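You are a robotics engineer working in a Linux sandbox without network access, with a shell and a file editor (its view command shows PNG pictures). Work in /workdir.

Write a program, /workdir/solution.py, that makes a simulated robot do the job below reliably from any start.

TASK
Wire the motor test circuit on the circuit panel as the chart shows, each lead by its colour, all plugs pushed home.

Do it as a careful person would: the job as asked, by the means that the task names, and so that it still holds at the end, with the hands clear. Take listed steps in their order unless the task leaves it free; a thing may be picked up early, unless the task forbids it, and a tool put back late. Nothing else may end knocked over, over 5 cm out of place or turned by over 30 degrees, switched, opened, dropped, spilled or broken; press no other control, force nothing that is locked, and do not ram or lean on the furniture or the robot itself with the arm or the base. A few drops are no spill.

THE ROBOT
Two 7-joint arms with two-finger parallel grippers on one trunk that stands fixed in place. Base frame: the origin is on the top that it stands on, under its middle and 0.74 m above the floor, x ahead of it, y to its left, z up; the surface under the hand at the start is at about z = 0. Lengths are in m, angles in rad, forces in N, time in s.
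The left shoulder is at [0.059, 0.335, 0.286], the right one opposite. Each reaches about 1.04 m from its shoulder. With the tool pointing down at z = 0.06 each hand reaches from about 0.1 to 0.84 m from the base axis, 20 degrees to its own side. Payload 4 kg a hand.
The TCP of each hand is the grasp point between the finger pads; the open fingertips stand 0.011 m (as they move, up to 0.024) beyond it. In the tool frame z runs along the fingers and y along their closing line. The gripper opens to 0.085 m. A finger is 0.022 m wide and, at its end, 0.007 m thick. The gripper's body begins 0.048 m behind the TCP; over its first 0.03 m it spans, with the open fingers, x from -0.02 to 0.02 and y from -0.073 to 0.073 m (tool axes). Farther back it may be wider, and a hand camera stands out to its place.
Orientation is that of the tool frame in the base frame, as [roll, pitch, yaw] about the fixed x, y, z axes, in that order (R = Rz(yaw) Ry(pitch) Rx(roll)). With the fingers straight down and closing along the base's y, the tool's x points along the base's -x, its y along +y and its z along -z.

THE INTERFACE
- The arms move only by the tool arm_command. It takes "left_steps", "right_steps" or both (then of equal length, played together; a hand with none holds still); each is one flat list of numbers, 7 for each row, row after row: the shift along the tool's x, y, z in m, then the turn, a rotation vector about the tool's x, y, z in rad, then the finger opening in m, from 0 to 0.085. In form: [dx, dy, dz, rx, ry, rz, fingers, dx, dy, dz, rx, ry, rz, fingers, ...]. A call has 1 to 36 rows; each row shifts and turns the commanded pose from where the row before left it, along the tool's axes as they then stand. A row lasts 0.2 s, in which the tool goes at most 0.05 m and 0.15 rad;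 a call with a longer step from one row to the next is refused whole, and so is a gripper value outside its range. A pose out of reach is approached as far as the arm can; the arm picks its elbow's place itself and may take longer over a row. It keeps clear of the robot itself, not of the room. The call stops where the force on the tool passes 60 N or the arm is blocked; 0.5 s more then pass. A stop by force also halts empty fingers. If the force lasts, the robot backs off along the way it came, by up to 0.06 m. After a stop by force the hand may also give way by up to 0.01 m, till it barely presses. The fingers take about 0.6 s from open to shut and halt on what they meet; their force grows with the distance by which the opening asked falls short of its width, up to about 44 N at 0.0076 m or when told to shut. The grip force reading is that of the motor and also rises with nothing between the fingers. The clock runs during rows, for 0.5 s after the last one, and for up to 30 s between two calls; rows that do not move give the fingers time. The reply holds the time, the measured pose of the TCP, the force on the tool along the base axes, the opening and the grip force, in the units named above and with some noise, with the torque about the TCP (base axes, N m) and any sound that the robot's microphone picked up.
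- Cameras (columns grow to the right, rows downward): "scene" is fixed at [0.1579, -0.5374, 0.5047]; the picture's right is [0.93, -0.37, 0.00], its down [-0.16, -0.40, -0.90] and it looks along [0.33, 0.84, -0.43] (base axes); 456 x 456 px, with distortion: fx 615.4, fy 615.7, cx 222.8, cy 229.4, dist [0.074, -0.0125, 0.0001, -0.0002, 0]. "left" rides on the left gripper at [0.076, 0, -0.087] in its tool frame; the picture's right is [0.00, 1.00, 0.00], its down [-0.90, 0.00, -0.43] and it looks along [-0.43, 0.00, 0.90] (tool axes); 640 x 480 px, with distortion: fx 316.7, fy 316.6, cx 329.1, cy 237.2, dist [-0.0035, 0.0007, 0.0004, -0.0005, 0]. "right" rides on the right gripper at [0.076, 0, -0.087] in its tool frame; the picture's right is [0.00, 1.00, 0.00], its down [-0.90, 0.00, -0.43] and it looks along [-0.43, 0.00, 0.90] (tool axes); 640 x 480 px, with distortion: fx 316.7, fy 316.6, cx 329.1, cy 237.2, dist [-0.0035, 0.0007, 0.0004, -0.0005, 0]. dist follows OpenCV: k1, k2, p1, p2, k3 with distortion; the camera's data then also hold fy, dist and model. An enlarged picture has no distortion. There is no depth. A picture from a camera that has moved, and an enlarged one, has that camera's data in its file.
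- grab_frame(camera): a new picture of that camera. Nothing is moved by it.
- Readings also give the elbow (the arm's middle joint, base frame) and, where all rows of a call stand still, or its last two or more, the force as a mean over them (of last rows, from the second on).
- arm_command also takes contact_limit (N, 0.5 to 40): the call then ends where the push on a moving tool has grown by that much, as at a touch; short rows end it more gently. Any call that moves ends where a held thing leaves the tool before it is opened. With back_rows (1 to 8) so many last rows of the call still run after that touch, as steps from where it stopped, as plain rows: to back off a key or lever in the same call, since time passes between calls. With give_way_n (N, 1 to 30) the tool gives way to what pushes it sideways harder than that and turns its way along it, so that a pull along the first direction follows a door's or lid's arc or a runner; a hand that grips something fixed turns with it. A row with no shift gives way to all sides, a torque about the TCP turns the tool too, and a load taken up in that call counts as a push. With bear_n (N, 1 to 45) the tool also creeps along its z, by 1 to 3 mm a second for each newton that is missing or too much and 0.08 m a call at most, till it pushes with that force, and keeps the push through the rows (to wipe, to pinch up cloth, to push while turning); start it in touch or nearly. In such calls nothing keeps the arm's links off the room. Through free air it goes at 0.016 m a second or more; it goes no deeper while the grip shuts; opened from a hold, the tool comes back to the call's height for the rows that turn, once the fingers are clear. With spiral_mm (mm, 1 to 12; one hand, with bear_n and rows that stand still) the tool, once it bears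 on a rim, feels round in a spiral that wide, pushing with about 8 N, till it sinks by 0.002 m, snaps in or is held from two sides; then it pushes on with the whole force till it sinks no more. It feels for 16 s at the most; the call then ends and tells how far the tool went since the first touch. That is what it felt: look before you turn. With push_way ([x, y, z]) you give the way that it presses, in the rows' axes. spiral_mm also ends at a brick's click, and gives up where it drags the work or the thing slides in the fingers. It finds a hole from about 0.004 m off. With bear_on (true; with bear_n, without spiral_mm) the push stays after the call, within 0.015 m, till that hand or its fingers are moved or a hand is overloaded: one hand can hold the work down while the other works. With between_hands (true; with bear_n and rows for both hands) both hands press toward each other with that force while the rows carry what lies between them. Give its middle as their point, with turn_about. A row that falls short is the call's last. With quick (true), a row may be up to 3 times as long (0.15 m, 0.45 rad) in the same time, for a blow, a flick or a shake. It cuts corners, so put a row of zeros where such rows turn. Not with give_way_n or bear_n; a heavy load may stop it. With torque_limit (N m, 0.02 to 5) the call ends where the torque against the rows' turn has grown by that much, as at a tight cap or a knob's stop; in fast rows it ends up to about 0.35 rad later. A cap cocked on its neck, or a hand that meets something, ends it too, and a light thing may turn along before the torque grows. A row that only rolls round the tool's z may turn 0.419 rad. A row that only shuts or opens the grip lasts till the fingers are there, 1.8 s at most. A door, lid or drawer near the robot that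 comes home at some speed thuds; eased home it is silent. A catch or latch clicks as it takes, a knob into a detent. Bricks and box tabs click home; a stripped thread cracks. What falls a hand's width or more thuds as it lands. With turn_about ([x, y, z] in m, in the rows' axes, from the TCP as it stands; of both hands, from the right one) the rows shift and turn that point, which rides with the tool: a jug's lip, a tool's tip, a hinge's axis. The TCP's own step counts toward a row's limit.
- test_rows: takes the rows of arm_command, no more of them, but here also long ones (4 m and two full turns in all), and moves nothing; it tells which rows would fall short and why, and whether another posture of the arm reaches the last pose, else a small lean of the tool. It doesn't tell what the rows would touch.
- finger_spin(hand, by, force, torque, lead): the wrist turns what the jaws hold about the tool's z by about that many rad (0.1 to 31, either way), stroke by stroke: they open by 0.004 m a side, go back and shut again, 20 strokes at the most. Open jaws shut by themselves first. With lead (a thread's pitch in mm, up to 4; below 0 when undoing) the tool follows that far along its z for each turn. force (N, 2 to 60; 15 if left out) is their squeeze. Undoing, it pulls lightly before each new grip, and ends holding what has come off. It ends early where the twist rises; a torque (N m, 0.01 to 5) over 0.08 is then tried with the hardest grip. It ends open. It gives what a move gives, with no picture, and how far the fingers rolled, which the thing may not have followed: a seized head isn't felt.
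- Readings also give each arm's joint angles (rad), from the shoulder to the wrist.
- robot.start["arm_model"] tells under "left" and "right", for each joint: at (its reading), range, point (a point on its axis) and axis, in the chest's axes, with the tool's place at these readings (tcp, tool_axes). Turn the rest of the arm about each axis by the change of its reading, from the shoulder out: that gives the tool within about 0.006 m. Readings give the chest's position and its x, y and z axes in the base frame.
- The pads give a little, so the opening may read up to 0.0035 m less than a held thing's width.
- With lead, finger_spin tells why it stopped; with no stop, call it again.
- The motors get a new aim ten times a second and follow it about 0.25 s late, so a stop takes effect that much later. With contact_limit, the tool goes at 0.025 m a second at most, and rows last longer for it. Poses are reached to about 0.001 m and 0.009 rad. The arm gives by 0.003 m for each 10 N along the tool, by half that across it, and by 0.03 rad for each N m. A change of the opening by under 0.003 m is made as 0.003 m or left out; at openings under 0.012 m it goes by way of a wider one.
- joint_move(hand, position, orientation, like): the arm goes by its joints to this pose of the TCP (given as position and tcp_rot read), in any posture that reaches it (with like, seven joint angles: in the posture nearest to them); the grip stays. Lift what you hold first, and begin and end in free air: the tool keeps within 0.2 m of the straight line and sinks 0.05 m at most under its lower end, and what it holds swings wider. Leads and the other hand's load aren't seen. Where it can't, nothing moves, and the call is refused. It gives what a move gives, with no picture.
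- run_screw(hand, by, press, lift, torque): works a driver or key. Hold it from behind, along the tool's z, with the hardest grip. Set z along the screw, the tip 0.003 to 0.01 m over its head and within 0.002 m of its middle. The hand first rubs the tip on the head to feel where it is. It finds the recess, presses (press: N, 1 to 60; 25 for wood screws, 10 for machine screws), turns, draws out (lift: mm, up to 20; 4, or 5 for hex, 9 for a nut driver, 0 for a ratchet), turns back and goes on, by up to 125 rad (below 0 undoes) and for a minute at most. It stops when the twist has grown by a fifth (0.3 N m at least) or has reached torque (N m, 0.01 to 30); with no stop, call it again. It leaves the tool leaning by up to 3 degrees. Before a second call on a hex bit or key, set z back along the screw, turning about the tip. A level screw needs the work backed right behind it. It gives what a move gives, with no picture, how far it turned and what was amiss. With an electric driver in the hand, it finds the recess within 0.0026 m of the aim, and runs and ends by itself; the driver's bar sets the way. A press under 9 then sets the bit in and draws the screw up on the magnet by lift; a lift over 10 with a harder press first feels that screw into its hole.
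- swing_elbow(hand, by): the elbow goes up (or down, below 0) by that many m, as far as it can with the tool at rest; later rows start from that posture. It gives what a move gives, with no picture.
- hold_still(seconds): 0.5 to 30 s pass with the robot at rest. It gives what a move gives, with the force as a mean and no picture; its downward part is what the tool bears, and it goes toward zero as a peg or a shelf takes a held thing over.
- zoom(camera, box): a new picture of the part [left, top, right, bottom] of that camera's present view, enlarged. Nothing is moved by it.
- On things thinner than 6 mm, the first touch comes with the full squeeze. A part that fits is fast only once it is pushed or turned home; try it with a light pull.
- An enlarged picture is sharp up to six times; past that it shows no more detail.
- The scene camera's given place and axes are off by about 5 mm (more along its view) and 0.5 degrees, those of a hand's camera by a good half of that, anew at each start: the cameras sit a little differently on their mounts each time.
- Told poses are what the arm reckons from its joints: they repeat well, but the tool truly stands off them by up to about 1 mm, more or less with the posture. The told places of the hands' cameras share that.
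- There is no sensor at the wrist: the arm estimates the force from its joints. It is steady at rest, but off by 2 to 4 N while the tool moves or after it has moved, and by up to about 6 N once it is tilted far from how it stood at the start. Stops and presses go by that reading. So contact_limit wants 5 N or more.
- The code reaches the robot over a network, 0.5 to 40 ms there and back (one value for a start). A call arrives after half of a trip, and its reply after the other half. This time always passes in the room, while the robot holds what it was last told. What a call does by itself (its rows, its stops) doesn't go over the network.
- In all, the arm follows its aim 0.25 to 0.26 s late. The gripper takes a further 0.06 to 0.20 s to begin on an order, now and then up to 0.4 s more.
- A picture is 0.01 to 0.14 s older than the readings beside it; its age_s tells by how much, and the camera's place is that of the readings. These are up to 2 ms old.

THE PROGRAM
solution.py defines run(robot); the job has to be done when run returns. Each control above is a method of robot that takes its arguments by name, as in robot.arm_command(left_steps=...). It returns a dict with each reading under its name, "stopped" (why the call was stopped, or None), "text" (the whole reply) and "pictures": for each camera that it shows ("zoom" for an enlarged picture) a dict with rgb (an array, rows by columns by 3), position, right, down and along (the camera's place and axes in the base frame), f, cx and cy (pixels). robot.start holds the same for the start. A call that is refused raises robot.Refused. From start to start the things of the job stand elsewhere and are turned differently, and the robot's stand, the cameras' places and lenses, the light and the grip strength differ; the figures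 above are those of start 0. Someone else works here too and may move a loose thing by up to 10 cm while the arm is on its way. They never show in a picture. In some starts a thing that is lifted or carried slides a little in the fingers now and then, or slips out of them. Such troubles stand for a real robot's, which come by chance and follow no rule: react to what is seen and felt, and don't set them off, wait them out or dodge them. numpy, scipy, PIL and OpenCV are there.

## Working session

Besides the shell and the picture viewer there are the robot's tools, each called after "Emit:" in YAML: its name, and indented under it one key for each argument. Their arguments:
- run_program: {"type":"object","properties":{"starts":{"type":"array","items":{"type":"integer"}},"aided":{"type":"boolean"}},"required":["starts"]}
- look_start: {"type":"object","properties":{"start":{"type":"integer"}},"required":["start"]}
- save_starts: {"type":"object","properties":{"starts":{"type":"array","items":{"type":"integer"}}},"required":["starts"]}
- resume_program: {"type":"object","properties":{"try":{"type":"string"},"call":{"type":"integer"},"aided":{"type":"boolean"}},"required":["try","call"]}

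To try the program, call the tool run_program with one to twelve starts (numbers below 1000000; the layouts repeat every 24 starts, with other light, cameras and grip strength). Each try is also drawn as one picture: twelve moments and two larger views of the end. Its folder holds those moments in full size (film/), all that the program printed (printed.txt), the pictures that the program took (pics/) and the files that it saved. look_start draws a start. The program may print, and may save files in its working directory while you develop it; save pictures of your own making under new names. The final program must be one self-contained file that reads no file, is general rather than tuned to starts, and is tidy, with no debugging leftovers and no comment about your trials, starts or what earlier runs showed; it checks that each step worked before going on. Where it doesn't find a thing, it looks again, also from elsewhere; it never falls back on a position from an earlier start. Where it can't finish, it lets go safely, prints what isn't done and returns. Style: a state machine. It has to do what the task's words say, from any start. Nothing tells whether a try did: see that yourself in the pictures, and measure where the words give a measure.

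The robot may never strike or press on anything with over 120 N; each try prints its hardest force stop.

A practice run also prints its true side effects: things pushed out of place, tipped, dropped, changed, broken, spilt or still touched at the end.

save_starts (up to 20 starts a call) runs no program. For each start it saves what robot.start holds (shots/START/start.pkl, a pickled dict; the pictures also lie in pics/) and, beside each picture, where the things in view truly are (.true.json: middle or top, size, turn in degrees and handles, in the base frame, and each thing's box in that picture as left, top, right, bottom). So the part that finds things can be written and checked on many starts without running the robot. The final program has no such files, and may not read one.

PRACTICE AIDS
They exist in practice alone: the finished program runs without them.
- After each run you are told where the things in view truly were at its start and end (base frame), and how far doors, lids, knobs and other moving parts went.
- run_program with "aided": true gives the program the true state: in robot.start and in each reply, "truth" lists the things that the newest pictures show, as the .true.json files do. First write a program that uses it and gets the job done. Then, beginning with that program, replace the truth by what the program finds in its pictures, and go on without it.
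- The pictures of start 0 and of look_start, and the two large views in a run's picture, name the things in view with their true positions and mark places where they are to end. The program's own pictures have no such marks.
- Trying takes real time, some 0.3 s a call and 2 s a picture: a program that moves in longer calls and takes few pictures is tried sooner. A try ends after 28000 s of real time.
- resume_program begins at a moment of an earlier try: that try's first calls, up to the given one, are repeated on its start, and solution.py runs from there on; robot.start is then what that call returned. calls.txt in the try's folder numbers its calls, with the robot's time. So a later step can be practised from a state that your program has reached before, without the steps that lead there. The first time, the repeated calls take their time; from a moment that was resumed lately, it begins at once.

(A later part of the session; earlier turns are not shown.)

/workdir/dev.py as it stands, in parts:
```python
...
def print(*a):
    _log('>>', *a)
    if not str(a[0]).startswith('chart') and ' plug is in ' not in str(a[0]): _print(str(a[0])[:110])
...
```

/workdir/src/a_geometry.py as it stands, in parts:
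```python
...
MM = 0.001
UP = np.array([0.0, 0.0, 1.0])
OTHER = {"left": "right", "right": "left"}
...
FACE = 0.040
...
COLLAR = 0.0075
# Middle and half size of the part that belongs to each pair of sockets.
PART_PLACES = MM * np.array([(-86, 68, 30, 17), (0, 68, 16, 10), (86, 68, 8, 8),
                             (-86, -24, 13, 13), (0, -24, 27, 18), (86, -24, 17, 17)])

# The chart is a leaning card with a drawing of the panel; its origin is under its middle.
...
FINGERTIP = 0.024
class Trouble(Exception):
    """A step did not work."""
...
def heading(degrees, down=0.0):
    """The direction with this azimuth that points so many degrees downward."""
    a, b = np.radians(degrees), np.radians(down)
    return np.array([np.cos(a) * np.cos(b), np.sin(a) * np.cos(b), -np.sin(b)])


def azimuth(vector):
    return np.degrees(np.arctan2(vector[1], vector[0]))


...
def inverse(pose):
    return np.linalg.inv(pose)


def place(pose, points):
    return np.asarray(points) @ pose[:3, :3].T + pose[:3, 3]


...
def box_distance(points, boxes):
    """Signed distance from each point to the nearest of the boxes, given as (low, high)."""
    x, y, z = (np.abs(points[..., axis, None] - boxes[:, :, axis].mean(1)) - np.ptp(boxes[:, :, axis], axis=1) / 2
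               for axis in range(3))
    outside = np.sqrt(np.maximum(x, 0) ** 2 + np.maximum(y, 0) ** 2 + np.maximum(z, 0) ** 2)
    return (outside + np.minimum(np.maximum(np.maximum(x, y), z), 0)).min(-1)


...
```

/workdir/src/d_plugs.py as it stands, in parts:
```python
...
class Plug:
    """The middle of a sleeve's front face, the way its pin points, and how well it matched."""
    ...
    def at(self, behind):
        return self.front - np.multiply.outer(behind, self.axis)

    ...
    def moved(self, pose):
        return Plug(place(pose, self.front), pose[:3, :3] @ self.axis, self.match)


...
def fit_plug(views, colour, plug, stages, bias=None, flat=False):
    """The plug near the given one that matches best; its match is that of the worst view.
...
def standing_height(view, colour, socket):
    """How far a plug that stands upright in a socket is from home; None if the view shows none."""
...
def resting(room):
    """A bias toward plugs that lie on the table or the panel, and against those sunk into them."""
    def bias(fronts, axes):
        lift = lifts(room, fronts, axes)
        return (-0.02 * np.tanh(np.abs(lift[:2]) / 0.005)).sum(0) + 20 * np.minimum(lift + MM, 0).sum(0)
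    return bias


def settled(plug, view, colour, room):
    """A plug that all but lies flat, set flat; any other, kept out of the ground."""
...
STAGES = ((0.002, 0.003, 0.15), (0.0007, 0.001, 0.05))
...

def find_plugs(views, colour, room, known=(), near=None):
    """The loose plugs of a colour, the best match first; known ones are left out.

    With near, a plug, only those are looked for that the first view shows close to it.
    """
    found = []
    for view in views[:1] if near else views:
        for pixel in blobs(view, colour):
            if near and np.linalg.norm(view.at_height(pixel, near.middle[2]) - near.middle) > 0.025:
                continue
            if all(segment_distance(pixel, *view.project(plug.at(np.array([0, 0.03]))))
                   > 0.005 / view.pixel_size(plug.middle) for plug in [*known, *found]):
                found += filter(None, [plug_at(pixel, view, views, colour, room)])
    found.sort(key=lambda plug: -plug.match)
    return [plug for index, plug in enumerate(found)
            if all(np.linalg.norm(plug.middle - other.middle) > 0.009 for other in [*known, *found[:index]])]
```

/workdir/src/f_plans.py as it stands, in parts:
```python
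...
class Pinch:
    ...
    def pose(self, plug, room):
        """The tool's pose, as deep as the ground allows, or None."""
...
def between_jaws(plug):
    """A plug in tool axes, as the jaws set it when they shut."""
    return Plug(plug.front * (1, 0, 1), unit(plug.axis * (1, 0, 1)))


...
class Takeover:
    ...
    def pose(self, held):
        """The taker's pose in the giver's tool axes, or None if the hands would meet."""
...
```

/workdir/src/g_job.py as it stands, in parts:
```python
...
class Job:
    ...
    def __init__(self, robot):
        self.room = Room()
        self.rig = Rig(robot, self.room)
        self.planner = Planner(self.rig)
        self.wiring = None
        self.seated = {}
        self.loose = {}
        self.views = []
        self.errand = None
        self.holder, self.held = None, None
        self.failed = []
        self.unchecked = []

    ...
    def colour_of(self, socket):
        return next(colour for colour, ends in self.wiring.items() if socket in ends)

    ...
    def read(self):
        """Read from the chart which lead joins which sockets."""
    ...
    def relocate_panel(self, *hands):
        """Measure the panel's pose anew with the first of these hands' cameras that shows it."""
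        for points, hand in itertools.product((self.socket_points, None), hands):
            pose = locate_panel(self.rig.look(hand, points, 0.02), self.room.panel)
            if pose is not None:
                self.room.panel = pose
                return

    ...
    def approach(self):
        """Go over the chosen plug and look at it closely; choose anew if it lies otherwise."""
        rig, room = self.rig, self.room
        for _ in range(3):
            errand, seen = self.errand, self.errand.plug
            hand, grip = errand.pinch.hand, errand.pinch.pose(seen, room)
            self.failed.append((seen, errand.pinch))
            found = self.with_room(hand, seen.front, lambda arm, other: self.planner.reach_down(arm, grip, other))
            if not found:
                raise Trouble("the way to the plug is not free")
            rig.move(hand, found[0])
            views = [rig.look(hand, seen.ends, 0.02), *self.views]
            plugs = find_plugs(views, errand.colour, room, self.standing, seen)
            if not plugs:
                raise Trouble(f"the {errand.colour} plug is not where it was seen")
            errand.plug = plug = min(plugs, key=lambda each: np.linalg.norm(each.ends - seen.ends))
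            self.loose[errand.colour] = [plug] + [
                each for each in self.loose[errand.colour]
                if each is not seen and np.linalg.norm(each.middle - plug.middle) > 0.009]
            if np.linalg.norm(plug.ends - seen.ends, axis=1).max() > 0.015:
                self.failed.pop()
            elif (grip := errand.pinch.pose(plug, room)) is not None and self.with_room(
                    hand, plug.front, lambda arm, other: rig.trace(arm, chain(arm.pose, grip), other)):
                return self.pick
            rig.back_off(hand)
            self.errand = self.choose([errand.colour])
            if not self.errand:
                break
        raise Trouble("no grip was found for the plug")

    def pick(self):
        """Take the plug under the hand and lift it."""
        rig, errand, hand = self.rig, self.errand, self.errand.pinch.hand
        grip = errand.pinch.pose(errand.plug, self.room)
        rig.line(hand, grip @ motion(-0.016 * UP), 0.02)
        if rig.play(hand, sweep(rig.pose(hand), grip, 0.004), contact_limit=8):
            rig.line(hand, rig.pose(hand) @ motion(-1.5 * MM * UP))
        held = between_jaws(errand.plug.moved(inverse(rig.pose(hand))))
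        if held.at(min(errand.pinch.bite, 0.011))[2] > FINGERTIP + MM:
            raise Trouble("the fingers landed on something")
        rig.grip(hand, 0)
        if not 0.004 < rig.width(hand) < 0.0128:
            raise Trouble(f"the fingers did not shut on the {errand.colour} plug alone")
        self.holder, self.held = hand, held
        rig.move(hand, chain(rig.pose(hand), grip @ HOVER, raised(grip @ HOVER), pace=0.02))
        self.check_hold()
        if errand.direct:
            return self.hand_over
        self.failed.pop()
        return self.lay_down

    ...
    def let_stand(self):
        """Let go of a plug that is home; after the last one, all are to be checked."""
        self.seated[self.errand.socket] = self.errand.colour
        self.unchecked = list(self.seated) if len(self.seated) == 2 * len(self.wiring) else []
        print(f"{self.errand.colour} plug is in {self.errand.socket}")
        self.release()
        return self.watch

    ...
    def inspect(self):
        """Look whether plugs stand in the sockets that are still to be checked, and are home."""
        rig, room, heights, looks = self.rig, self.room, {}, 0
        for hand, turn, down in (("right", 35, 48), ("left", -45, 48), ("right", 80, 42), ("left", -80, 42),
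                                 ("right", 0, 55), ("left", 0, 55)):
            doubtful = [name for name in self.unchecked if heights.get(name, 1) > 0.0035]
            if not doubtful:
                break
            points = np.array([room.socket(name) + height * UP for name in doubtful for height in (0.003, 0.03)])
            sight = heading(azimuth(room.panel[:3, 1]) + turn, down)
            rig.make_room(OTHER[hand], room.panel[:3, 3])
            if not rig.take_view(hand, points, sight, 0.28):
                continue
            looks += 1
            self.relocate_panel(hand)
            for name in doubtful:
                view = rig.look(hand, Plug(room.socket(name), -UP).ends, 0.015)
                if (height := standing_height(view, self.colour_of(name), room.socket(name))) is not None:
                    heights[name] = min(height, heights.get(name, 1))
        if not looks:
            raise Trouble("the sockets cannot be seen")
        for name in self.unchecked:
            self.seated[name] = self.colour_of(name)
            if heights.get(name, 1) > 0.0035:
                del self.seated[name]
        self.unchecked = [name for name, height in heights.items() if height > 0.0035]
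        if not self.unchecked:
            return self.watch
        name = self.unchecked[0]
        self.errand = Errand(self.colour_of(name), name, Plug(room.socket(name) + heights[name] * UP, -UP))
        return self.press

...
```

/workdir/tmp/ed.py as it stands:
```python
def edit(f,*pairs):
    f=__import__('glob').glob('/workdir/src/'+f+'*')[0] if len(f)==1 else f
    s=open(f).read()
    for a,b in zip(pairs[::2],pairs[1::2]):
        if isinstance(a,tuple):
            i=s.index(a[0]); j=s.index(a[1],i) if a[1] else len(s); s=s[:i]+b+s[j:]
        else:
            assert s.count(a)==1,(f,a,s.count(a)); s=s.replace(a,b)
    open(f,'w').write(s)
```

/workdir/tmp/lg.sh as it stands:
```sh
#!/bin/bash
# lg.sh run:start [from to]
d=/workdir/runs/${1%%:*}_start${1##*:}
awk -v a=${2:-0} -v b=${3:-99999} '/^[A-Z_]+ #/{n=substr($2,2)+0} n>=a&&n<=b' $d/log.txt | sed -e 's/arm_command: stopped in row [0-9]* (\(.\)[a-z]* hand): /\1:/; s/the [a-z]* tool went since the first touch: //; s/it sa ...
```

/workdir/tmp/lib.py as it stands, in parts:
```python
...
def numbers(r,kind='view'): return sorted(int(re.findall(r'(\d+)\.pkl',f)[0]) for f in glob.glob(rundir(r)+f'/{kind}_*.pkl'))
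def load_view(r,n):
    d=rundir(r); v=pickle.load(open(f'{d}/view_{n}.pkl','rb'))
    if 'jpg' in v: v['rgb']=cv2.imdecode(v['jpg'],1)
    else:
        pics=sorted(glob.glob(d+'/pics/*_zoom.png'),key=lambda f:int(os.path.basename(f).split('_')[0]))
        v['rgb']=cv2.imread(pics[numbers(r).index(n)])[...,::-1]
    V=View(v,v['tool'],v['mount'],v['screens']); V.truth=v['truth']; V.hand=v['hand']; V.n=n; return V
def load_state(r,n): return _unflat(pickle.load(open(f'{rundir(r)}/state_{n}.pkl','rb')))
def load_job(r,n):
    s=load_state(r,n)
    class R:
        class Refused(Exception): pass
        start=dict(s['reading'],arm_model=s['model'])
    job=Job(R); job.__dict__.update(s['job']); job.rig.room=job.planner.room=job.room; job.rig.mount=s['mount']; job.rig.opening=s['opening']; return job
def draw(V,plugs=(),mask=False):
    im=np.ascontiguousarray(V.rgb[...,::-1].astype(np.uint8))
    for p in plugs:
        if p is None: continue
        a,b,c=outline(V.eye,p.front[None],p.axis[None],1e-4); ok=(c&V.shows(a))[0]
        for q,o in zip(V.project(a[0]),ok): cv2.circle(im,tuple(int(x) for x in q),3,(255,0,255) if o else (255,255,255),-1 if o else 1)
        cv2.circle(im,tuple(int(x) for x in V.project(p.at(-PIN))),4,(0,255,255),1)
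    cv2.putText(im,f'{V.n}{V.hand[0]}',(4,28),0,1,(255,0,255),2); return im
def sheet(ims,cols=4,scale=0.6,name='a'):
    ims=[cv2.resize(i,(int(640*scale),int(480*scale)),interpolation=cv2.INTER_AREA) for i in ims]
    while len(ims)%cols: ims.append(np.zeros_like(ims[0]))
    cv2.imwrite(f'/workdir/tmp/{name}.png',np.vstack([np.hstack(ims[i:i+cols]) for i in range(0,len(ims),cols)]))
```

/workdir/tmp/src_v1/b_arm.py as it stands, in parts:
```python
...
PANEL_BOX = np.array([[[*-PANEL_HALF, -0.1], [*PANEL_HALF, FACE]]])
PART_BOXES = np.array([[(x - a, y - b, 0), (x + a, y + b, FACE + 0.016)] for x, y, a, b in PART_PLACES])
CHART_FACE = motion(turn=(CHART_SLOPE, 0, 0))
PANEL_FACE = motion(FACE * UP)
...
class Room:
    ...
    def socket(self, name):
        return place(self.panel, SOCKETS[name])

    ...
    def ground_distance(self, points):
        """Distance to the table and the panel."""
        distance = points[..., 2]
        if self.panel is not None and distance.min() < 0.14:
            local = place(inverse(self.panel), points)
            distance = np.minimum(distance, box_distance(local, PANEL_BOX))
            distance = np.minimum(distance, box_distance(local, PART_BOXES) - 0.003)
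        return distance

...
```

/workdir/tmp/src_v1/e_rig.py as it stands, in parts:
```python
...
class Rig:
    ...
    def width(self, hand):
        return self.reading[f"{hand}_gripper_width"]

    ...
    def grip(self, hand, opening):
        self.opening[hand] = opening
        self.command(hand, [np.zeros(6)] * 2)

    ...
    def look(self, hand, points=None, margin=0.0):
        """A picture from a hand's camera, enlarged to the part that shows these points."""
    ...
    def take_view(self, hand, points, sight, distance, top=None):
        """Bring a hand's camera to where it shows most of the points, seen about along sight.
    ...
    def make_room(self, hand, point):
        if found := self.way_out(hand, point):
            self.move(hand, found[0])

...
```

```bash
cd /workdir; cat src/c_vision.py; cat tmp/t12.py; ls runs | tail -8; ls shots | tr '\n' ' '
```

```text
# ---------------------------------------------------------------- pictures

# Hue, half the range of hue, and saturation of each lead.
COLOURS = {"red": (2, 19, 0.62), "yellow": (46, 19, 0.68), "green": (134, 22, 0.5), "blue": (222, 17, 0.6)}


class Camera:
    """A camera at one place, and the boxes that hide things from it."""

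    def __init__(self, pose, screens, focus=317.0, middle=(329, 237), size=(640, 480)):
        self.pose, self.screens = pose, screens
        self.focus, self.middle, self.size = focus, np.array(middle), np.array(size)

    @property
    def eye(self):
        return self.pose[:3, 3]

    def project(self, points):
        seen = (points - self.eye) @ self.pose[:3, :3]
        return self.middle + self.focus * seen[..., :2] / np.maximum(seen[..., 2:], MM)

    def at_height(self, pixels, height):
        flat = (pixels - self.middle) / self.focus
        ray = np.concatenate([flat, np.ones_like(flat[..., :1])], -1) @ self.pose[:3, :3].T
        return self.eye + ray * (height - self.eye[2]) / np.minimum(ray[..., 2:], -0.01)

    def pixel_size(self, point):
        return np.maximum((point - self.eye) @ self.pose[:3, 2], 0.02) / self.focus

    def shows(self, points):
        """Which of the points are in the picture and not hidden."""
        pixels = self.project(points)
        seen = ((pixels > 1) & (pixels < self.size - 2)).all(-1)
        for pose, boxes in self.screens:
            eye = place(inverse(pose), self.eye)
            rays = place(inverse(pose), points) - eye + 1e-9
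            for low, high in boxes - eye:
                if (low > 0).any() or (high < 0).any():
                    a, b = low / rays, high / rays
                    enter, leave = np.minimum(a, b).max(-1), np.maximum(a, b).min(-1)
                    seen &= (enter > leave) | (enter > 1) | (leave < 0)
        return seen


class View(Camera):
    """A picture from the camera that sits at mount on a tool."""

    def __init__(self, picture, tool, mount, screens):
        self.rgb, self.tool = picture["rgb"].astype(np.float32), tool
        super().__init__(tool @ mount, screens, picture["f"], (picture["cx"], picture["cy"]),
                         self.rgb.shape[1::-1])
        self.whiteness = self.rgb.min(-1)
        self.tints = {}

    def sample(self, image, points):
        """The image's values at rows and columns of points; zero outside the picture."""
        return cv2.remap(image, self.project(points).astype(np.float32), None, cv2.INTER_LINEAR)

    def in_sight(self):
        """For each pixel, whether it looks past the grippers."""
        pixels = np.stack(np.meshgrid(*(np.arange(2, n, 5.0) for n in self.size)), -1)
        flat = (pixels - self.middle) / self.focus
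        points = place(self.pose, 0.2 * np.concatenate([flat, np.ones_like(flat[..., :1])], -1))
        return cv2.resize(self.shows(points).astype(np.float32), tuple(self.size))

    def tint(self, colour, blur=1.0, close=False):
        """For each pixel, from 0 to 1, how much it has of a lead's colour.

        In a close view the gloss on a plug shows, so that a paler colour counts in full.
        """
        blur = round(max(blur, 0.4), 1)
        if (colour, close) not in self.tints:
            hue, width, full = COLOURS[colour]
            smooth = cv2.GaussianBlur(self.rgb, (0, 0), 1.3 if close else 0.7)
            h, s, v = cv2.split(cv2.cvtColor(smooth, cv2.COLOR_RGB2HSV))
            gate = np.exp(-np.square(np.square(((h - hue + 180) % 360 - 180) / width)))
            full *= 0.58 if close else 1
            self.tints[colour, close] = np.clip((s * v / (v + 5) - 0.12) / (full - 0.12), 0, 1) * gate
        if (colour, close, blur) not in self.tints:
            self.tints[colour, close, blur] = cv2.GaussianBlur(self.tints[colour, close], (0, 0), blur)
        return self.tints[colour, close, blur]


def grid(xs, ys):
    x, y = np.meshgrid(xs, ys)
    return np.stack([x, y, np.zeros_like(x)], -1)


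# ---------------------------------------------------------------- walls, panel and chart

def find_wall(view, facings, offsets, span):
    """The straight foot of a wall as (normal, offset), or None.

    It lies across one of the azimuths facings, within offsets, and is looked for within span.
    """
    distances = np.arange(*offsets, 0.003)
    points = grid(distances, np.arange(*span, 0.006))
    bare = view.in_sight() - 2 * sum(view.tint(colour, 2) for colour in COLOURS)
    best = 0.035, None
    for facing in facings:
        line = place(on_table(0, 0, np.radians(facing)), points)
        shade = np.log(view.sample(view.rgb, line) + 5)
        seen = view.sample(bare, line) > 0.6
        step, seen = shade[:, 4:] - shade[:, :-4], seen[:, 4:] & seen[:, :-4]
        usable = seen.sum(0) > 18
        if usable.any():
            step = np.nanmedian(np.where(seen[..., None], step, np.nan)[:, usable], axis=0)
            strength = np.abs(step.mean(1)) + 4 * step.std(1)
            if strength.max() > best[0]:
                best = strength.max(), (heading(facing), distances[1:-3][usable][strength.argmax()])
    return best[1]


class Pattern:
    """The light and dark places of a flat face that is fixed to a thing on the table."""

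    STEP = 0.003

    def __init__(self, face, low, high, marks):
        self.face = face
        self.points = grid(*(np.arange(a, b, self.STEP) for a, b in zip(low, high)))
        fine = grid(*(np.arange(3 * n) * MM + a - MM for a, n in zip(low, self.points.shape[1::-1])))
        shade = np.full(fine.shape[:2], 0.62, np.float32)
        for x, y, half_x, half_y, value in marks:
            shade[(np.abs(fine[..., 0] - x) < half_x) & (np.abs(fine[..., 1] - y) < half_y)] = value
        shade = cv2.resize(shade, self.points.shape[1::-1], interpolation=cv2.INTER_AREA)
        self.detail = self.detail_of(shade, np.ones_like(shade))

    @staticmethod
    def detail_of(shade, seen):
        sharp, soft = (cv2.GaussianBlur(shade * seen, (0, 0), blur)
                       / (cv2.GaussianBlur(seen, (0, 0), blur) + 1e-6) for blur in (0.9, 6))
        return (sharp / (soft + 1e-6) - 1) * seen

    def search(self, view, poses, reach):
        """The best match and its pose, sliding within the face by up to reach from each pose."""
        low, high = self.points[0, 0, :2] - reach, self.points[-1, -1, :2] + reach
        points = grid(*(np.arange(a, b + MM, self.STEP) for a, b in zip(low, high)))
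        blur = 0.4 * self.STEP / view.pixel_size(poses[len(poses) // 2][:3, 3])
        image = np.dstack([cv2.GaussianBlur(view.whiteness, (0, 0), max(blur, 0.5)), view.in_sight()])
        best = -1, None
        for pose in poses:
            shade, seen = cv2.split(view.sample(image, place(pose @ self.face, points)))
            detail = self.detail_of(shade, (seen > 0.99).astype(np.float32))
            detail += 0.01 * np.resize(np.float32([1, -1, 0]), detail.shape)
            match = cv2.matchTemplate(detail, self.detail, cv2.TM_CCOEFF_NORMED)
            row, column = np.unravel_index(match.argmax(), match.shape)
            if match.max() > best[0]:
                slide = self.face[:3, :3] @ (points[row, column] - self.points[0, 0])
                best = match.max(), pose @ motion(slide * (1, 1, 0))
        return best


def drawing_marks(middle, scale):
    """The sockets and the names under them, as they stand on the panel and on the chart."""
    marks = [(x, y, 0.0066, 0.0066, 0.6 if "SWITCH" in name else 0.3) for name, (x, y, _) in SOCKETS.items()]
    marks += [(x, (0.012, -0.080)[index // 3], 0.0045 * len(part), 0.005, 0.65)
              for index, (part, (x, *_)) in enumerate(zip(PARTS, PART_PLACES))]
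    return [(middle[0] + scale * x, middle[1] + scale * y, scale * a, scale * b, value)
            for x, y, a, b, value in marks]


PANEL_PATTERN = Pattern(PANEL_FACE, -PANEL_HALF - 0.008, PANEL_HALF + 0.008, [
    (0, 0, *PANEL_HALF, 0.4), (0, 0, *PANEL_HALF - 0.003, 1), *drawing_marks((0, 0), 1),
    *((*part, 0.3) for part in PART_PLACES), (*PART_PLACES[4] - (0, 0, 0.003, 0.003), 1.3)])
CHART_PATTERN = Pattern(CHART_FACE, (-0.21, 0.01), (0.21, 0.255), [
    (0, 0.15, 0.22, 0.15, 1), *drawing_marks(DRAWING_MIDDLE, DRAWING_SCALE),
    *((0.101, y, 0.0064, 0.0224, 0.25) for y in 0.058 + 0.0573 * np.arange(4)),
    *((0.155, y, 0.04, 0.006, 0.65) for y in 0.046 + 0.028 * np.arange(8))])


def find_discs(view, face, middles, radius, reach=0.005):
    """Where the discs that should be near these middles on a face are in the picture; NaN if unsure."""
    step = 0.25 * MM
    count = int((radius + reach) / step) + 9
    patch = grid(*[np.arange(-count, count + 1) * step] * 2)
    out = (np.linalg.norm(patch, axis=-1) - radius) / (0.55 * MM)
    kernel = out * np.exp(-out ** 2 / 2)
    kernel = np.where(kernel > 0, kernel / kernel[kernel > 0].sum(), -kernel / kernel[kernel < 0].sum())
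    ring = np.array([heading(a) for a in range(0, 360, 10)]) * [[[radius - MM]], [[radius + MM]]]
    found = np.full((len(middles), 2), np.nan)
    for index, middle in enumerate(middles):
        if not view.shows(place(face, middle + ring[1])).all():
            continue
        shade = view.sample(view.whiteness, place(face, middle + patch))
        fit = cv2.filter2D(shade, -1, kernel)
        near = np.where(np.linalg.norm(patch, axis=-1) < reach, fit, -np.inf)
        row, column = np.unravel_index(near.argmax(), near.shape)
        spot = middle + patch[row, column]
        for axis, (a, b, c) in enumerate((fit[row, column - 1:column + 2], fit[row - 1:row + 2, column])):
            spot[axis] += step * np.clip((c - a) / (4 * b - 2 * a - 2 * c + 1e-6), -1, 1)
        inner, outer = view.sample(view.whiteness, place(face, spot + ring))
        if (outer - inner).min() > 0.05 * np.median(outer) and outer.min() > 0.7 * np.median(outer):
            found[index] = view.project(place(face, spot))
    return found


def fit_pose(view, pose, points, pixels):
    """The pose on the table that brings a thing's points to these pixels; None if they disagree."""
    good = ~np.isnan(pixels[:, 0])
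    if good.sum() < 3 or np.ptp(points[good], axis=0).max() < 0.05:
        return None
    size = view.pixel_size(pose[:3, 3]) / MM

    def misses(change):
        return size * (view.project(place(pose @ on_table(*change), points[good])) - pixels[good]).ravel()

    fit = least_squares(misses, np.zeros(3), loss="soft_l1", f_scale=0.5, x_scale=0.01)
    return pose @ on_table(*fit.x) if np.median(np.abs(fit.fun)) < 0.9 else None


SOCKET_POINTS = np.array(list(SOCKETS.values()))
DOT_POINTS = DRAWING_MIDDLE + DRAWING_SCALE * SOCKET_POINTS * (1, 1, 0)


def turned(pose, degrees):
    return [pose @ on_table(0, 0, np.radians(each)) for each in degrees]


def search_panel(view, near=None):
    """The panel's rough pose from anywhere on the table or from near a pose, or None."""
    if near is None:
        _, near = PANEL_PATTERN.search(view, turned(on_table(0.3, 0.05, -np.pi / 2), range(-60, 61, 5)),
                                       (0.4, 0.33))
    match, pose = PANEL_PATTERN.search(view, turned(near, np.arange(-3, 3.1, 1)), 0.021)
    return pose if match > 0.4 else None


def panel_collars(view, pose):
    return find_discs(view, pose, SOCKET_POINTS, COLLAR)


def locate_panel(view, last=None):
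    """The panel's exact pose from its sockets, or None."""
    if last is not None:
        pose = fit_pose(view, last, SOCKET_POINTS, panel_collars(view, last))
        if pose is not None:
            return pose
    rough = search_panel(view)
    return None if rough is None else fit_pose(view, rough, SOCKET_POINTS, panel_collars(view, rough))


def search_chart(view):
    """The chart's rough pose, or None."""
    poses = [on_table(0, 0, np.radians(yaw)) @ motion((0, offset, 0))
             for yaw in range(-110, -69, 5) for offset in np.arange(0.34, 0.66, 0.012)]
    _, near = CHART_PATTERN.search(view, poses, (0.45, 0.003))
    poses = [pose @ motion((0, offset, 0)) for pose in turned(near, np.arange(-4, 4.1, 1))
             for offset in np.arange(-0.012, 0.0121, 0.003)]
    match, pose = CHART_PATTERN.search(view, poses, (0.021, 0.003))
    return pose if match > 0.35 else None


def read_chart(view, chart):
    """For each lead's colour the names of its two sockets, or None.

    A socket in use is drawn as a dot of the lead's colour with a light ring round it.
    """
    face = chart @ CHART_FACE
    circle = np.array([heading(a) for a in range(0, 360, 15)])
    spots = grid(*[np.arange(-0.005, 0.0051, 0.0005)] * 2).reshape(-1, 1, 3)
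    tints = {colour: view.tint(colour) for colour in COLOURS}
    wiring = {colour: [] for colour in COLOURS}
    for name, dot in zip(SOCKETS, DOT_POINTS):
        if not view.shows(place(face, dot + 0.007 * circle)).all():
            return None
        core, ring, rim, card = (view.sample(view.whiteness, place(face, dot + spots + radius * circle))
                                 for radius in (0.003, 0.0054, 0.0071, 0.0095))
        best = (card - rim - core).mean(1).argmax()
        if np.median(ring[best] - core[best]) > 0.2 * np.median(card[best]):
            inside = place(face, dot + spots[best] + 0.002 * circle)[None]
            amounts = {colour: view.sample(tint, inside).mean() for colour, tint in tints.items()}
            colour = max(amounts, key=amounts.get)
            if amounts[colour] < 0.4:
                return None
            wiring[colour].append(name)
    return wiring if all(len(ends) == 2 for ends in wiring.values()) else None


def calibrate(sightings, panel):
    """The hands' camera mounts and the panel's pose from (hand, view, collar pixels) sightings.

    Each view may stand a little off its told place. The last result is the typical miss.
    """
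    spreads = np.r_[np.tile(np.repeat([0.004, 0.008], 3), 2), np.ones(3), np.full(3 * len(sightings), 0.7 * MM)]

    def unpack(x):
        mounts = {hand: CAMERA @ motion(*x[6 * i:6 * i + 6].reshape(2, 3)) for i, hand in enumerate(OTHER)}
        return mounts, panel @ on_table(*x[12:15])

    def misses(x):
        mounts, pose = unpack(x)
        out = [x / spreads]
        for (hand, view, pixels), offset in zip(sightings, x[15:].reshape(-1, 3)):
            view.pose, good = shifted(view.tool, offset) @ mounts[hand], ~np.isnan(pixels[:, 0])
            points = place(pose, SOCKET_POINTS[good])
            out.append(((view.project(points) - pixels[good]) * view.pixel_size(points)[:, None]).ravel() / 1e-4)
        return np.concatenate(out)

    fit = least_squares(misses, np.zeros(len(spreads)), loss="soft_l1", f_scale=2, x_scale=0.003)
    return (*unpack(fit.x), 1e-4 * np.median(np.abs(fit.fun[len(spreads):])))
exec(open('/workdir/tmp/lib.py').read())
for a in sys.argv[1:]:
    r,st=a.split('@'); job=load_job(r,int(st)); rig=job.rig; P=job.planner; e=job.errand; h=job.holder; s=rig.stance(h); o=rig.stance(OTHER[h])
    print(a,h,e.socket,job.room.socket(e.socket),'joints',s.joints,'pose',s.pose[:3,3],'other',o.pose[:3,3],'held',job.held.front,job.held.axis)
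    for cam in range(0,360,30):
        top,home=(P.upright(job.held,e.socket,x,cam) for x in (0.075,0)); out=[]
        out.append('reach %d'%rig.arms[h].within_reach(home)); out.append('plugs %.3f'%plug_clearance([home],job.standing)); out.append('clear %.3f %.3f'%tuple(rig.clearance([top,home],None,None)))
        for lw in (False,True):
            f=rig.arms[h].follow(s.joints,sweep(s.pose,top,0.04,lw),strict=False)
            out.append('-' if not f else 'q %s lc %.3f/%.3f'%(f[0].round(1),rig.link_clearance(f[1][-1:],None)[0],rig.link_clearance(f[1][-1:],o)[0]))
        for oo in (o,None):
            f=rig.route(s,top,oo,job.leash(e.colour)); out.append('route %d%d'%(bool(f),bool(f and rig.trace(f[1],chain(top,home,home@HOVER),oo))))
        print('  ',cam,*out)
print(rig.arms['right'].low,rig.arms['right'].high)
010_start9
011_start0
012_start0
012_start5
013_start0
013_start19
013_start5
013_start9
0 1 10 11 12 13 14 15 16 17 18 19 2 20 21 22 23 3 4 5 6 7 8 9 
```

```bash
cd /workdir; cp -r src tmp/src_v2; cat > tmp/e1.py <<'P'
exec(open('/workdir/tmp/ed.py').read())
edit('a', '''# Middle and half size of the part that belongs to each pair of sockets.
PART_PLACES = MM * np.array([(-86, 68, 30, 17), (0, 68, 16, 10), (86, 68, 8, 8),
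                             (-86, -24, 13, 13), (0, -24, 27, 18), (86, -24, 17, 17)])
''','''# Middle, half size and height of the part that belongs to each pair of sockets.
PART_PLACES = MM * np.array([(-86, 68, 30, 17), (0, 68, 16, 10), (86, 68, 8, 8),
                             (-86, -24, 13, 13), (0, -24, 27, 18), (86, -24, 17, 17)])
PART_HEIGHTS = MM * np.array([15, 10, 16, 8.5, 6, 11.5])
''')
edit('b','''PART_BOXES = np.array([[(x - a, y - b, 0), (x + a, y + b, FACE + 0.016)] for x, y, a, b in PART_PLACES])''',
'''PART_BOXES = np.array([[(x - a, y - b, 0), (x + a, y + b, FACE + height)]
                       for (x, y, a, b), height in zip(PART_PLACES, PART_HEIGHTS)])''',
'box_distance(local, PART_BOXES) - 0.003','box_distance(local, PART_BOXES) - 0.0015')
P
python tmp/e1.py; export OMP_NUM_THREADS=1 OPENBLAS_NUM_THREADS=1; python tmp/t12.py 013:5@147 013:19@138 | cut -c1-60,150-260; bash tmp/lg.sh 013:9 | grep -n "APPROACH\|not where" | cut -c1-200
```

```text
013:5@147 right MOTOR - [ 0.15  -0.166  0.04 ] joints [ 0.800.257] held [0.003 0.    0.037] [0.258 0.    0.966]
   0 reach 0 plugs 0.063 clear 0.055 0.006 q [ 1.4  0.1  0.7
   30 reach 1 plugs 0.062 clear 0.072 -0.001 q [ 1.5  0.2  0
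   60 reach 1 plugs 0.055 clear 0.072 -0.000 q [ 1.6  0.2  0
   90 reach 1 plugs 0.067 clear 0.072 0.003 q [1.7 0.2 0.6 2
   120 reach 1 plugs 0.063 clear 0.046 0.003 q [1.8 0.1 0.5 
   150 reach 0 plugs 0.072 clear 0.043 0.007 - - route 00 ro
   180 reach 0 plugs 0.082 clear 0.031 0.007 - - route 00 ro
   210 reach 0 plugs 0.096 clear -0.014 -0.014 - - route 00 
   240 reach 0 plugs 0.104 clear -0.023 -0.023 - - route 00 
   270 reach 0 plugs 0.098 clear -0.020 -0.020 - - route 00 
   300 reach 0 plugs 0.086 clear 0.030 -0.001 - - route 00 r
   330 reach 0 plugs 0.075 clear 0.042 0.006 - - route 00 ro
013:19@138 left MOTOR + [0.252 0.115 0.04 ] joints [-0.93   23] held [0.006 0.    0.037] [ 0.334 -0.     0.942]
   0 reach 1 plugs 0.004 clear 0.073 0.005 q [ 0.4  0.4 -0.3
   30 reach 1 plugs 0.008 clear 0.072 -0.001 q [ 0.3  0.3 -0
   60 reach 1 plugs 0.016 clear 0.072 0.002 - q [ 0.2  0.2 -
   90 reach 0 plugs 0.016 clear 0.074 0.003 - q [ 0.2  0.1 -
   120 reach 0 plugs 0.009 clear 0.073 0.006 - - route 00 ro
   150 reach 0 plugs 0.004 clear 0.070 0.009 - - route 00 ro
   180 reach 0 plugs 0.003 clear 0.077 0.006 q [ 0.3  0.3 -1
   210 reach 1 plugs 0.006 clear 0.074 0.005 q [ 0.5  0.4 -0
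   240 reach 1 plugs 0.011 clear 0.073 0.002 q [ 0.6  0.4 -0
   270 reach 1 plugs 0.012 clear 0.072 -0.001 q [ 0.6  0.5 -
   300 reach 1 plugs 0.006 clear 0.073 0.003 q [ 0.6  0.5 -0
   330 reach 1 plugs 0.003 clear 0.073 0.009 q [ 0.5  0.5 -0
[-3.054 -2.199 -3.054  0.035 -3.054 -2.042 -3.054] [3.054 2.
6:APPROACH#25 | [0.269 0.462 0.006] az 164 el 0 m 0.61 err [ 0.6 -0.1 -0.5] tilt 0/90
12:APPROACH#57 | [0.288 0.492 0.006] az 126 el 0 m 0.64 err [ 0. -0.8 -0.5] tilt 0/90
18:APPROACH#87 | [0.278 0.61 0.006] az 149 el 0 m 0.54 err [ 0.6 -1.3 -0.5] tilt 0/90
24:APPROACH#117 | [0.335 0.552 0.006] az 100 el 0 m 0.55 err [-0.3 -1.5 -0.5] tilt 0/90
30:APPROACH#147 | [0.432 0.511 0.006] az -180 el 0 m 0.55 err [-0.7 -0.4 -0.5] tilt 0/90
36:APPROACH#184 | make room right | [0.373 0.374 0.011] az 77 el -40 m 0.46 err [-1. -1.3 -0. ] tilt 40/52 |>> approach: the blue plug is not where it was seen
39:APPROACH#198 | [0.374 0.374 0.012] az 76 el -40 m 0.39 err [-0.1 -1.2 2.4] tilt 40/52 |>> approach: the blue plug is not where it was seen
42:APPROACH#207 | make room right | [0.373 0.374 0.011] az 77 el -40 m 0.46 err [-0.9 -2.9 -0. ] tilt 40/52 |>> approach: the blue plug is not where it was seen
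45:APPROACH#221 | [0.372 0.377 0.011] az 79 el -38 m 0.52 err [-1.8 -0.2 -0.6] tilt 38/52 |>> approach: the blue plug is not where it was seen
48:APPROACH#246 | [0.41 0.59 0.006] az -161 el 0 m 0.56 err [-0.1 -0.3 -0.5] tilt 0/90
54:APPROACH#276 | [0.403 0.501 0.006] az 80 el 0 m 0.55 err [-1. -0.3 -0.5] tilt 0/90
60:APPROACH#335 | [0.377 0.358 0.01 ] az 77 el -37 m 0.40 err [-0. -0.5 -1.1] tilt 37/52 |>> approach: the blue plug is not where it was seen
63:APPROACH#348 | [0.376 0.355 0.013] az 73 el -50 m 0.46 err [-1.2 -1.6 2.9] tilt 50/52 |>> approach: the blue plug is not where it was seen
66:APPROACH#362 | [0.376 0.359 0.011] az 76 el -38 m 0.36 err [-0.4 0.4 -0.5] tilt 38/52
70:APPROACH#378 | [0.328 0.447 0.009] az 97 el -29 m 0.38 err [-1.1 -0.4 1.5] tilt 29/64
```

```bash
cd /workdir; cat > tmp/e1.py <<'P'
exec(open('/workdir/tmp/ed.py').read())
edit('a', '''# Middle, half size and height of the part that belongs to each pair of sockets.''','# Middle and half size of the part that belongs to each pair of sockets.',
'''PART_HEIGHTS = MM * np.array([15, 10, 16, 8.5, 6, 11.5])
''','')
edit('b',('PART_BOXES = ','CHART_FACE ='),
'''# The parts on the panel as middle, half size and height; three boxes stand for the round motor.
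PART_BOXES = np.array([[(x - a, y - b, 0), (x + a, y + b, FACE + height)] for x, y, a, b, height in MM * np.array(
    [(-86, 68, 31, 17, 15), (0, 68, 16, 10, 10), (86, 68, 9, 9, 16), (-86, -24, 13, 13, 8.5), (0, -24, 27, 18, 6),
     (86, -24, 17, 9, 11.5), (86, -24, 9, 17, 11.5), (86, -24, 13.5, 13.5, 11.5)])])
''')
edit('g',
'''            plugs = find_plugs(views, errand.colour, room, self.standing, seen)
            if not plugs:
                raise Trouble(f"the {errand.colour} plug is not where it was seen")
            errand.plug = plug = min(plugs, key=lambda each: np.linalg.norm(each.ends - seen.ends))
''','''            if not (plug := find_again(views, errand.colour, room, self.standing, seen)):
                raise Trouble(f"the {errand.colour} plug is not where it was seen")
            errand.plug = plug
''',
'''        held = between_jaws(errand.plug.moved(inverse(rig.pose(hand))))
        if held.at(min(errand.pinch.bite, 0.011))[2] > FINGERTIP + MM:
            raise Trouble("the fingers landed on something")
        rig.grip(hand, 0)
''','''        if place(inverse(grip), rig.pose(hand)[:3, 3])[2] < -0.0045:
            raise Trouble("the fingers landed on something")
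        held = between_jaws(errand.plug.moved(inverse(rig.pose(hand))))
        rig.grip(hand, 0)
''',
'''        if errand.direct:
            return self.hand_over
        self.failed.pop()
''','''        if not errand.direct:
            self.failed.pop()
        elif rig.width(hand) > 0.0085:
            return self.hand_over
''',
('''        rig, room, heights, looks = self.rig, self.room, {}, 0''','''        if not self.unchecked:
            return self.watch
        name'''),
'''        rig, room, heights, looks = self.rig, self.room, {}, 0

        def is_home(name):
            return name in self.seated and heights.get(name, 1) < 0.0055

        for hand, turn, down in (("right", 35, 48), ("left", -45, 48), ("right", 80, 42), ("left", -80, 42),
                                 ("right", 0, 55), ("left", 0, 55)):
            doubtful = [name for name in self.unchecked if not is_home(name)
                        and (name in self.seated or name not in heights)]
            if not doubtful:
                break
            points = np.array([room.socket(name) + height * UP for name in doubtful for height in (0.003, 0.03)])
            sight = heading(azimuth(room.panel[:3, 1]) + turn, down)
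            rig.make_room(OTHER[hand], room.panel[:3, 3])
            if not rig.take_view(hand, points, sight, 0.28):
                continue
            looks += 1
            self.relocate_panel(hand)
            for name in doubtful:
                view = rig.look(hand, Plug(room.socket(name), -UP).ends, 0.015)
                if (height := standing_height(view, self.colour_of(name), room.socket(name))) is not None:
                    heights[name] = min(height, heights.get(name, 1))
        if not looks:
            raise Trouble("the sockets cannot be seen")
        self.seated = [name for name in self.seated if name not in self.unchecked or is_home(name)]
        self.unchecked = [name for name in heights if name not in self.seated]
''',
'self.seated = {}','self.seated = []',
'self.seated[self.errand.socket] = self.errand.colour','self.seated.append(self.errand.socket)')
edit('d','''def find_plugs(views, colour, room, known=(), near=None):''','''def find_again(views, colour, room, known, seen):
    """A plug that was seen before, measured anew with the first view, a close one; or None."""
    plug = fit_plug(views, colour, seen, STAGES, resting(room))
    close = fit_plug(views[:1], colour, plug, STAGES[1:]).match
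    if np.linalg.norm(plug.ends - seen.ends, axis=1).max() < 0.008 and plug.match > 0.2 and close > 0.42:
        return settled(plug, views[0], colour, room)
    return min(find_plugs(views, colour, room, known, seen), default=None,
               key=lambda each: np.linalg.norm(each.ends - seen.ends))


def find_plugs(views, colour, room, known=(), near=None):''')
s=open('/workdir/src/d_plugs.py').read()
i=s.index('def find_again'); j=s.index('def find_plugs')
s=s[:i]+s[j:].rstrip('\n')+'\n\n\n'+s[i:j].rstrip('\n')+'\n'
open('/workdir/src/d_plugs.py','w').write(s)
P
python tmp/e1.py; export OMP_NUM_THREADS=1 OPENBLAS_NUM_THREADS=1; python tmp/t12.py 013:5@147 013:19@138 | cut -c1-60 | head -5; cat tmp/t11.py
```

```text
013:5@147 right MOTOR - [ 0.15  -0.166  0.04 ] joints [ 0.80
   0 reach 0 plugs 0.063 clear 0.055 0.010 q [ 1.4  0.1  0.7
   30 reach 1 plugs 0.062 clear 0.072 0.004 q [ 1.5  0.2  0.
   60 reach 1 plugs 0.055 clear 0.072 -0.000 q [ 1.6  0.2  0
   90 reach 1 plugs 0.067 clear 0.072 0.003 q [1.7 0.2 0.6 2
exec(open('/workdir/tmp/lib.py').read())
ims=[]; r='013:9'
for st,n in ((198,200),(221,223),(335,337)):
    job=load_job(r,st); N=numbers(r); V=[load_view(r,k) for k in [n]+[k for k in N if k<=st][-3:]]; V=[V[0]]+[v for v in V[1:] if v.focus<700][-2:]
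    e=job.errand.plug; p=fit_plug(V,'blue',e,STAGES,resting(job.room)); M=Matcher(V,'blue',p,0.0007)
    print(st,[v.n for v in V],p.match,M(p.front[None],p.axis[None]).ravel(),(p.front-e.front)*1000,len(blobs(V[0],'blue')))
    v=V[0]; ims.append(draw(v,[p])); sm=cv2.GaussianBlur(v.rgb,(0,0),1.5); h,s,val=cv2.split(cv2.cvtColor(sm,cv2.COLOR_RGB2HSV))
    print([(int(h[y,x]),round(float(s[y,x]),2),int(val[y,x])) for x,y in ((320,240),(240,280),(380,330),(200,300))])
    t=v.tint('blue',close=True); v.rgb=np.dstack([t*255]*3); ims.append(draw(v,[e]))
for r,ns in (('013:5',(432,433,434,435,436,437,441,442,443)),('013:9',(420,421,427))):
    job=load_job(r,numbers(r,'state')[-1])
    for n in ns:
        if n not in numbers(r): continue
        v=load_view(r,n); name=min(job.seated,key=lambda s:np.linalg.norm(v.project(job.room.socket(s)+0.01*UP)-(320,240))); S=job.room.socket(name)
        if v.focus<900: continue
        h=standing_height(v,job.seated[name],S); print(n,name,h); ims.append(draw(v,[Plug(S+(h or 0)*UP,-UP)]))
sheet(ims,4,0.6)
```

```bash
cd /workdir; cat > tmp/t13.py <<'P'
exec(open('/workdir/tmp/lib.py').read())
for r in sys.argv[1:]:
    N=numbers(r)
    for st in numbers(r,'state'):
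        s=load_state(r,st)
        if s['state']!='approach': continue
        job=load_job(r,st); e=job.errand
        V=[load_view(r,k) for k in [min(k for k in N if k>st)]+[k for k in N if k<=st][-2:]]
        T=[t for t in (V[0].truth or []) if t['name']==e.colour+' plug']
        def err(p):
            if p is None or not T: return None
            t=min(T,key=lambda t:np.linalg.norm(p.at(0.0095)-t['centre'])); return ((p.at(0.0095)-t['centre'])*1000).round(1),round(np.degrees(np.arcsin(abs(p.axis[2])))),t.get('tilt')
        t0=time.time(); p=fit_plug(V,e.colour,e.plug,STAGES,resting(job.room)); c=fit_plug(V[:1],e.colour,p,STAGES[1:]).match
        a=find_again(V,e.colour,job.room,job.standing,e.plug); t1=time.time()
        print(r,st,e.colour,'m %.2f c %.2f'%(p.match,c),'moved %.1f'%(np.linalg.norm(p.ends-e.plug.ends,axis=1).max()*1000),err(a),'%.1fs'%(t1-t0))
P
export OMP_NUM_THREADS=1 OPENBLAS_NUM_THREADS=1; python tmp/t13.py 013:9 013:19 013:5 | sed 's/array//; s/  */ /g'
```

```text
013:9 25 green m 0.61 c 0.87 moved 0.9 (([ 0.6, -0.1, -0.5]), 0, 90) 0.2s
013:9 57 green m 0.64 c 0.85 moved 1.0 (([ 0. , -0.8, -0.5]), 0, 90) 0.2s
013:9 87 red m 0.54 c 0.87 moved 1.7 (([ 0.6, -1.3, -0.5]), 0, 90) 0.2s
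013:9 117 red m 0.55 c 0.87 moved 1.3 (([-0.3, -1.5, -0.5]), 0, 90) 0.2s
013:9 147 blue m 0.56 c 0.86 moved 1.0 (([-0.7, -0.4, -0.5]), 0, 90) 0.2s
013:9 184 blue m 0.42 c 0.75 moved 1.9 (([-0.1, -1. , 0.9]), 38, 52) 0.1s
013:9 198 blue m 0.41 c 0.61 moved 3.3 (([-0.7, -0.9, 0.1]), 37, 52) 0.1s
013:9 207 blue m 0.42 c 0.74 moved 4.1 (([-0.7, -3.3, 3.4]), 38, 52) 0.2s
013:9 221 blue m 0.47 c 0.64 moved 1.1 (([-0.7, 0.1, -0.6]), 38, 52) 0.2s
013:9 246 yellow m 0.56 c 0.88 moved 1.5 (([-0.1, -0.3, -0.5]), 0, 90) 0.2s
013:9 276 yellow m 0.55 c 0.87 moved 1.1 (([-1. , -0.3, -0.5]), 0, 90) 0.2s
013:9 335 blue m 0.37 c 0.65 moved 2.8 (([-0.5, 0.3, 0. ]), 40, 52) 0.1s
013:9 348 blue m 0.40 c 0.67 moved 7.8 (([-0.2, 0.3, -0.6]), 38, 52) 0.1s
013:9 362 blue m 0.36 c 0.79 moved 1.7 (([-0.4, 0.4, -0.7]), 38, 52) 0.1s
013:9 378 blue m 0.38 c 0.84 moved 2.4 (([-1.1, -0.4, 1.5]), 29, 64) 0.1s
013:19 28 green m 0.63 c 0.88 moved 0.5 (([ 0.9, -0.1, -0.5]), 0, 90) 0.2s
013:19 60 green m 0.56 c 0.84 moved 0.7 (([-0.9, -0.1, 1. ]), 31, 62) 0.2s
013:19 91 blue m 0.62 c 0.86 moved 3.1 (([-0.2, -0.1, -0.5]), 0, 94) 0.2s
013:19 121 blue m 0.62 c 0.86 moved 0.5 (([ 0.7, 0.4, -0. ]), 9, 82) 0.1s
013:19 150 blue m 0.59 c 0.85 moved 0.8 (([-0.3, 0.1, -0.5]), 0, 90) 0.2s
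013:19 174 blue m 0.48 c 0.67 moved 4.8 (([-0.3, -0.4, -0.5]), 0, 87) 0.2s
013:19 185 blue m 0.48 c 0.67 moved 3.9 (([-0.2, -0.9, -0.5]), 0, 87) 0.2s
013:19 196 blue m 0.48 c 0.74 moved 3.6 (([-0.6, -1.1, -0.5]), 0, 88) 0.2s
013:19 209 blue m 0.50 c 0.80 moved 2.4 (([-0.2, 0.4, -0.5]), 0, 88) 0.2s
013:19 224 blue m 0.51 c 0.76 moved 2.5 (([-1.3, -0.4, -0.5]), 0, 88) 0.2s
013:19 239 blue m 0.45 c 0.68 moved 2.7 (([-0.2, -0. , -0.5]), 0, 89) 0.2s
013:19 250 blue m 0.37 c 0.67 moved 2.8 (([-0.2, -0.6, -0.5]), 0, 88) 0.1s
013:19 262 blue m 0.41 c 0.78 moved 1.9 (([-0.1, -0.3, -0.5]), 0, 88) 0.1s
013:19 277 blue m 0.35 c 0.73 moved 2.2 (([-0.7, -0.3, -0.5]), 0, 90) 0.2s
013:19 308 red m 0.68 c 0.87 moved 1.3 (([ 0.2, 0.1, -0.5]), 0, 90) 0.2s
013:19 339 red m 0.69 c 0.87 moved 1.1 (([ 0.8, -0.3, -0.5]), 0, 90) 0.2s
013:19 371 yellow m 0.42 c 0.64 moved 0.8 (([0.1, 0.3, 0.2]), 20, 71) 0.2s
013:19 436 yellow m -0.16 c -0.07 moved 12.5 None 0.3s
013:5 29 yellow m 0.59 c 0.87 moved 0.8 (([ 0.5, 0.2, -0.5]), 0, 90) 0.2s
013:5 61 yellow m 0.30 c 0.88 moved 1.2 (([ 0.7, -0.1, -0.5]), 0, 90) 0.2s
013:5 95 green m 0.48 c 0.88 moved 1.0 (([ 0.3, 0.5, -0.5]), 0, 90) 0.2s
013:5 129 green m 0.55 c 0.84 moved 9.3 (([-0.4, -0.4, 1.1]), 15, 77) 0.4s
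013:5 157 green m 0.56 c 0.86 moved 0.6 (([-0.7, -1.3, -0.5]), 0, 90) 0.2s
013:5 190 green m 0.57 c 0.85 moved 0.7 (([-1.1, -0.9, -0.5]), 0, 90) 0.2s
013:5 225 blue m 0.63 c 0.87 moved 2.0 (([-0.1, 0.4, -0.5]), 0, 88) 0.2s
013:5 256 blue m 0.23 c 0.80 moved 3.7 (([0. , 3.9, 9.7]), 83, 56) 0.2s
013:5 284 blue m 0.58 c 0.83 moved 0.7 (([-0.2, -0.8, 0.6]), 21, 70) 0.2s
013:5 308 blue m 0.56 c 0.85 moved 0.7 (([-0.4, 0.1, 0.6]), 14, 77) 0.1s
013:5 351 red m 0.65 c 0.87 moved 0.6 (([ 0.1, 0.1, -0.5]), 0, 90) 0.2s
013:5 395 red m 0.65 c 0.87 moved 15.7 (([-0.5, 0.6, 0. ]), 22, 68) 0.4s
```

```bash
cd /workdir; bash tmp/lg.sh 013:5 245 310; cat > tmp/t14.py <<'P'
exec(open('/workdir/tmp/lib.py').read())
ims=[]
for a in sys.argv[1:]:
    r,st=a.split('@'); st=int(st); N=numbers(r)
    job=load_job(r,st); e=job.errand
    V=[load_view(r,k) for k in [min(k for k in N if k>st)]+[k for k in N if k<=st][-2:]]
    p=find_again(V,e.colour,job.room,job.standing,e.plug); q=find_plugs(V,e.colour,job.room,job.standing,e.plug)
    print(p,q,e.plug,[t for t in V[0].truth or [] if t['name']==e.colour+' plug'])
    ims+=[draw(v,[p]) for v in V]
sheet(ims,3,0.8)
P
python tmp/t14.py 013:5@256
```

```text
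LET_STAND#250 |>> blue plug is in METER -
WATCH#252 | blue MOTOR + [0.304 0.079 0.016] az 116 el -82 m 0.48 ('left', 1, 40, 30, 0, 0.022) False {'r': 2, 'b': 1}
APPROACH#256 | make room right | [0.303 0.08 0.006] az 85 el 0 m 0.39 err [-0.8 -4.4 -9.5] tilt 0/56
PICK#262 | w 10.8
HAND_OVER#266 | meet [0.32 0.075 0.187] (0, 20) | held [-1.8 15.8] ang 58 moved [ 1.3 -4.3] 32 m 0.72 w 10.8 err [ 0. -0.7 0.6] tilt 57/31 | make room right |>> hand_over: the hands cannot meet
RECOVER#274
LAY_DOWN#275
WATCH#279 | blue MOTOR + [0.319 0.125 0.007] az 43 el -21 m 0.58 ('left', 1, 10, 0, 0, 0.007) True {'r': 2, 'b': 1}
APPROACH#284 | [0.319 0.124 0.007] az 42 el -21 m 0.58 err [-0.2 -0.8 0.6] tilt 21/70
PICK#286 | w 10.8
HAND_OVER#290 | meet [0.36 0.073 0.189] (0, 10) | held [-5.2 22.6] ang 49 moved [-1. 1.3] 31 m 0.73 w 10.8 err [-0.2 -0.9 0.1] tilt 56/38 | make room right |>> hand_over: the hands cannot meet
RECOVER#298
LAY_DOWN#299
WATCH#303 | blue MOTOR + [0.239 0.132 0.005] az 150 el -14 m 0.57 ('left', 1, 20, 8, 0, 0.007) True {'r': 2, 'b': 1}
APPROACH#308 | make room right | [0.24 0.133 0.005] az 149 el -14 m 0.56 err [-0.4 0.1 0.6] tilt 14/77

Plug(front=array([0.303, 0.08 , 0.015]), axis=array([ 0.005,  0.118, -0.993]), match=np.float64(0.23294294805576407)) [Plug(front=array([0.303, 0.069, 0.006]), axis=array([0.168, 0.986, 0.   ]), match=np.float64(0.2924268275499344))] Plug(front=array([0.304, 0.079, 0.016]), axis=array([-0.061,  0.128, -0.99 ]), match=np.float64(0.48123568569620445)) [{'name': 'blue plug', 'centre': [0.303, 0.075, 0.015], 'size': [0.011, 0.011, 0.051], 'yaw': 154.0, 'tilt': 56, 'foot_top_z': [-0.005, 0.035]}, {'name': 'blue plug', 'centre': [0.187, -0.088, 0.05], 'size': [0.011, 0.011, 0.051], 'yaw': 139.0, 'tilt': 1, 'foot_top_z': [0.024, 0.075]}]
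```

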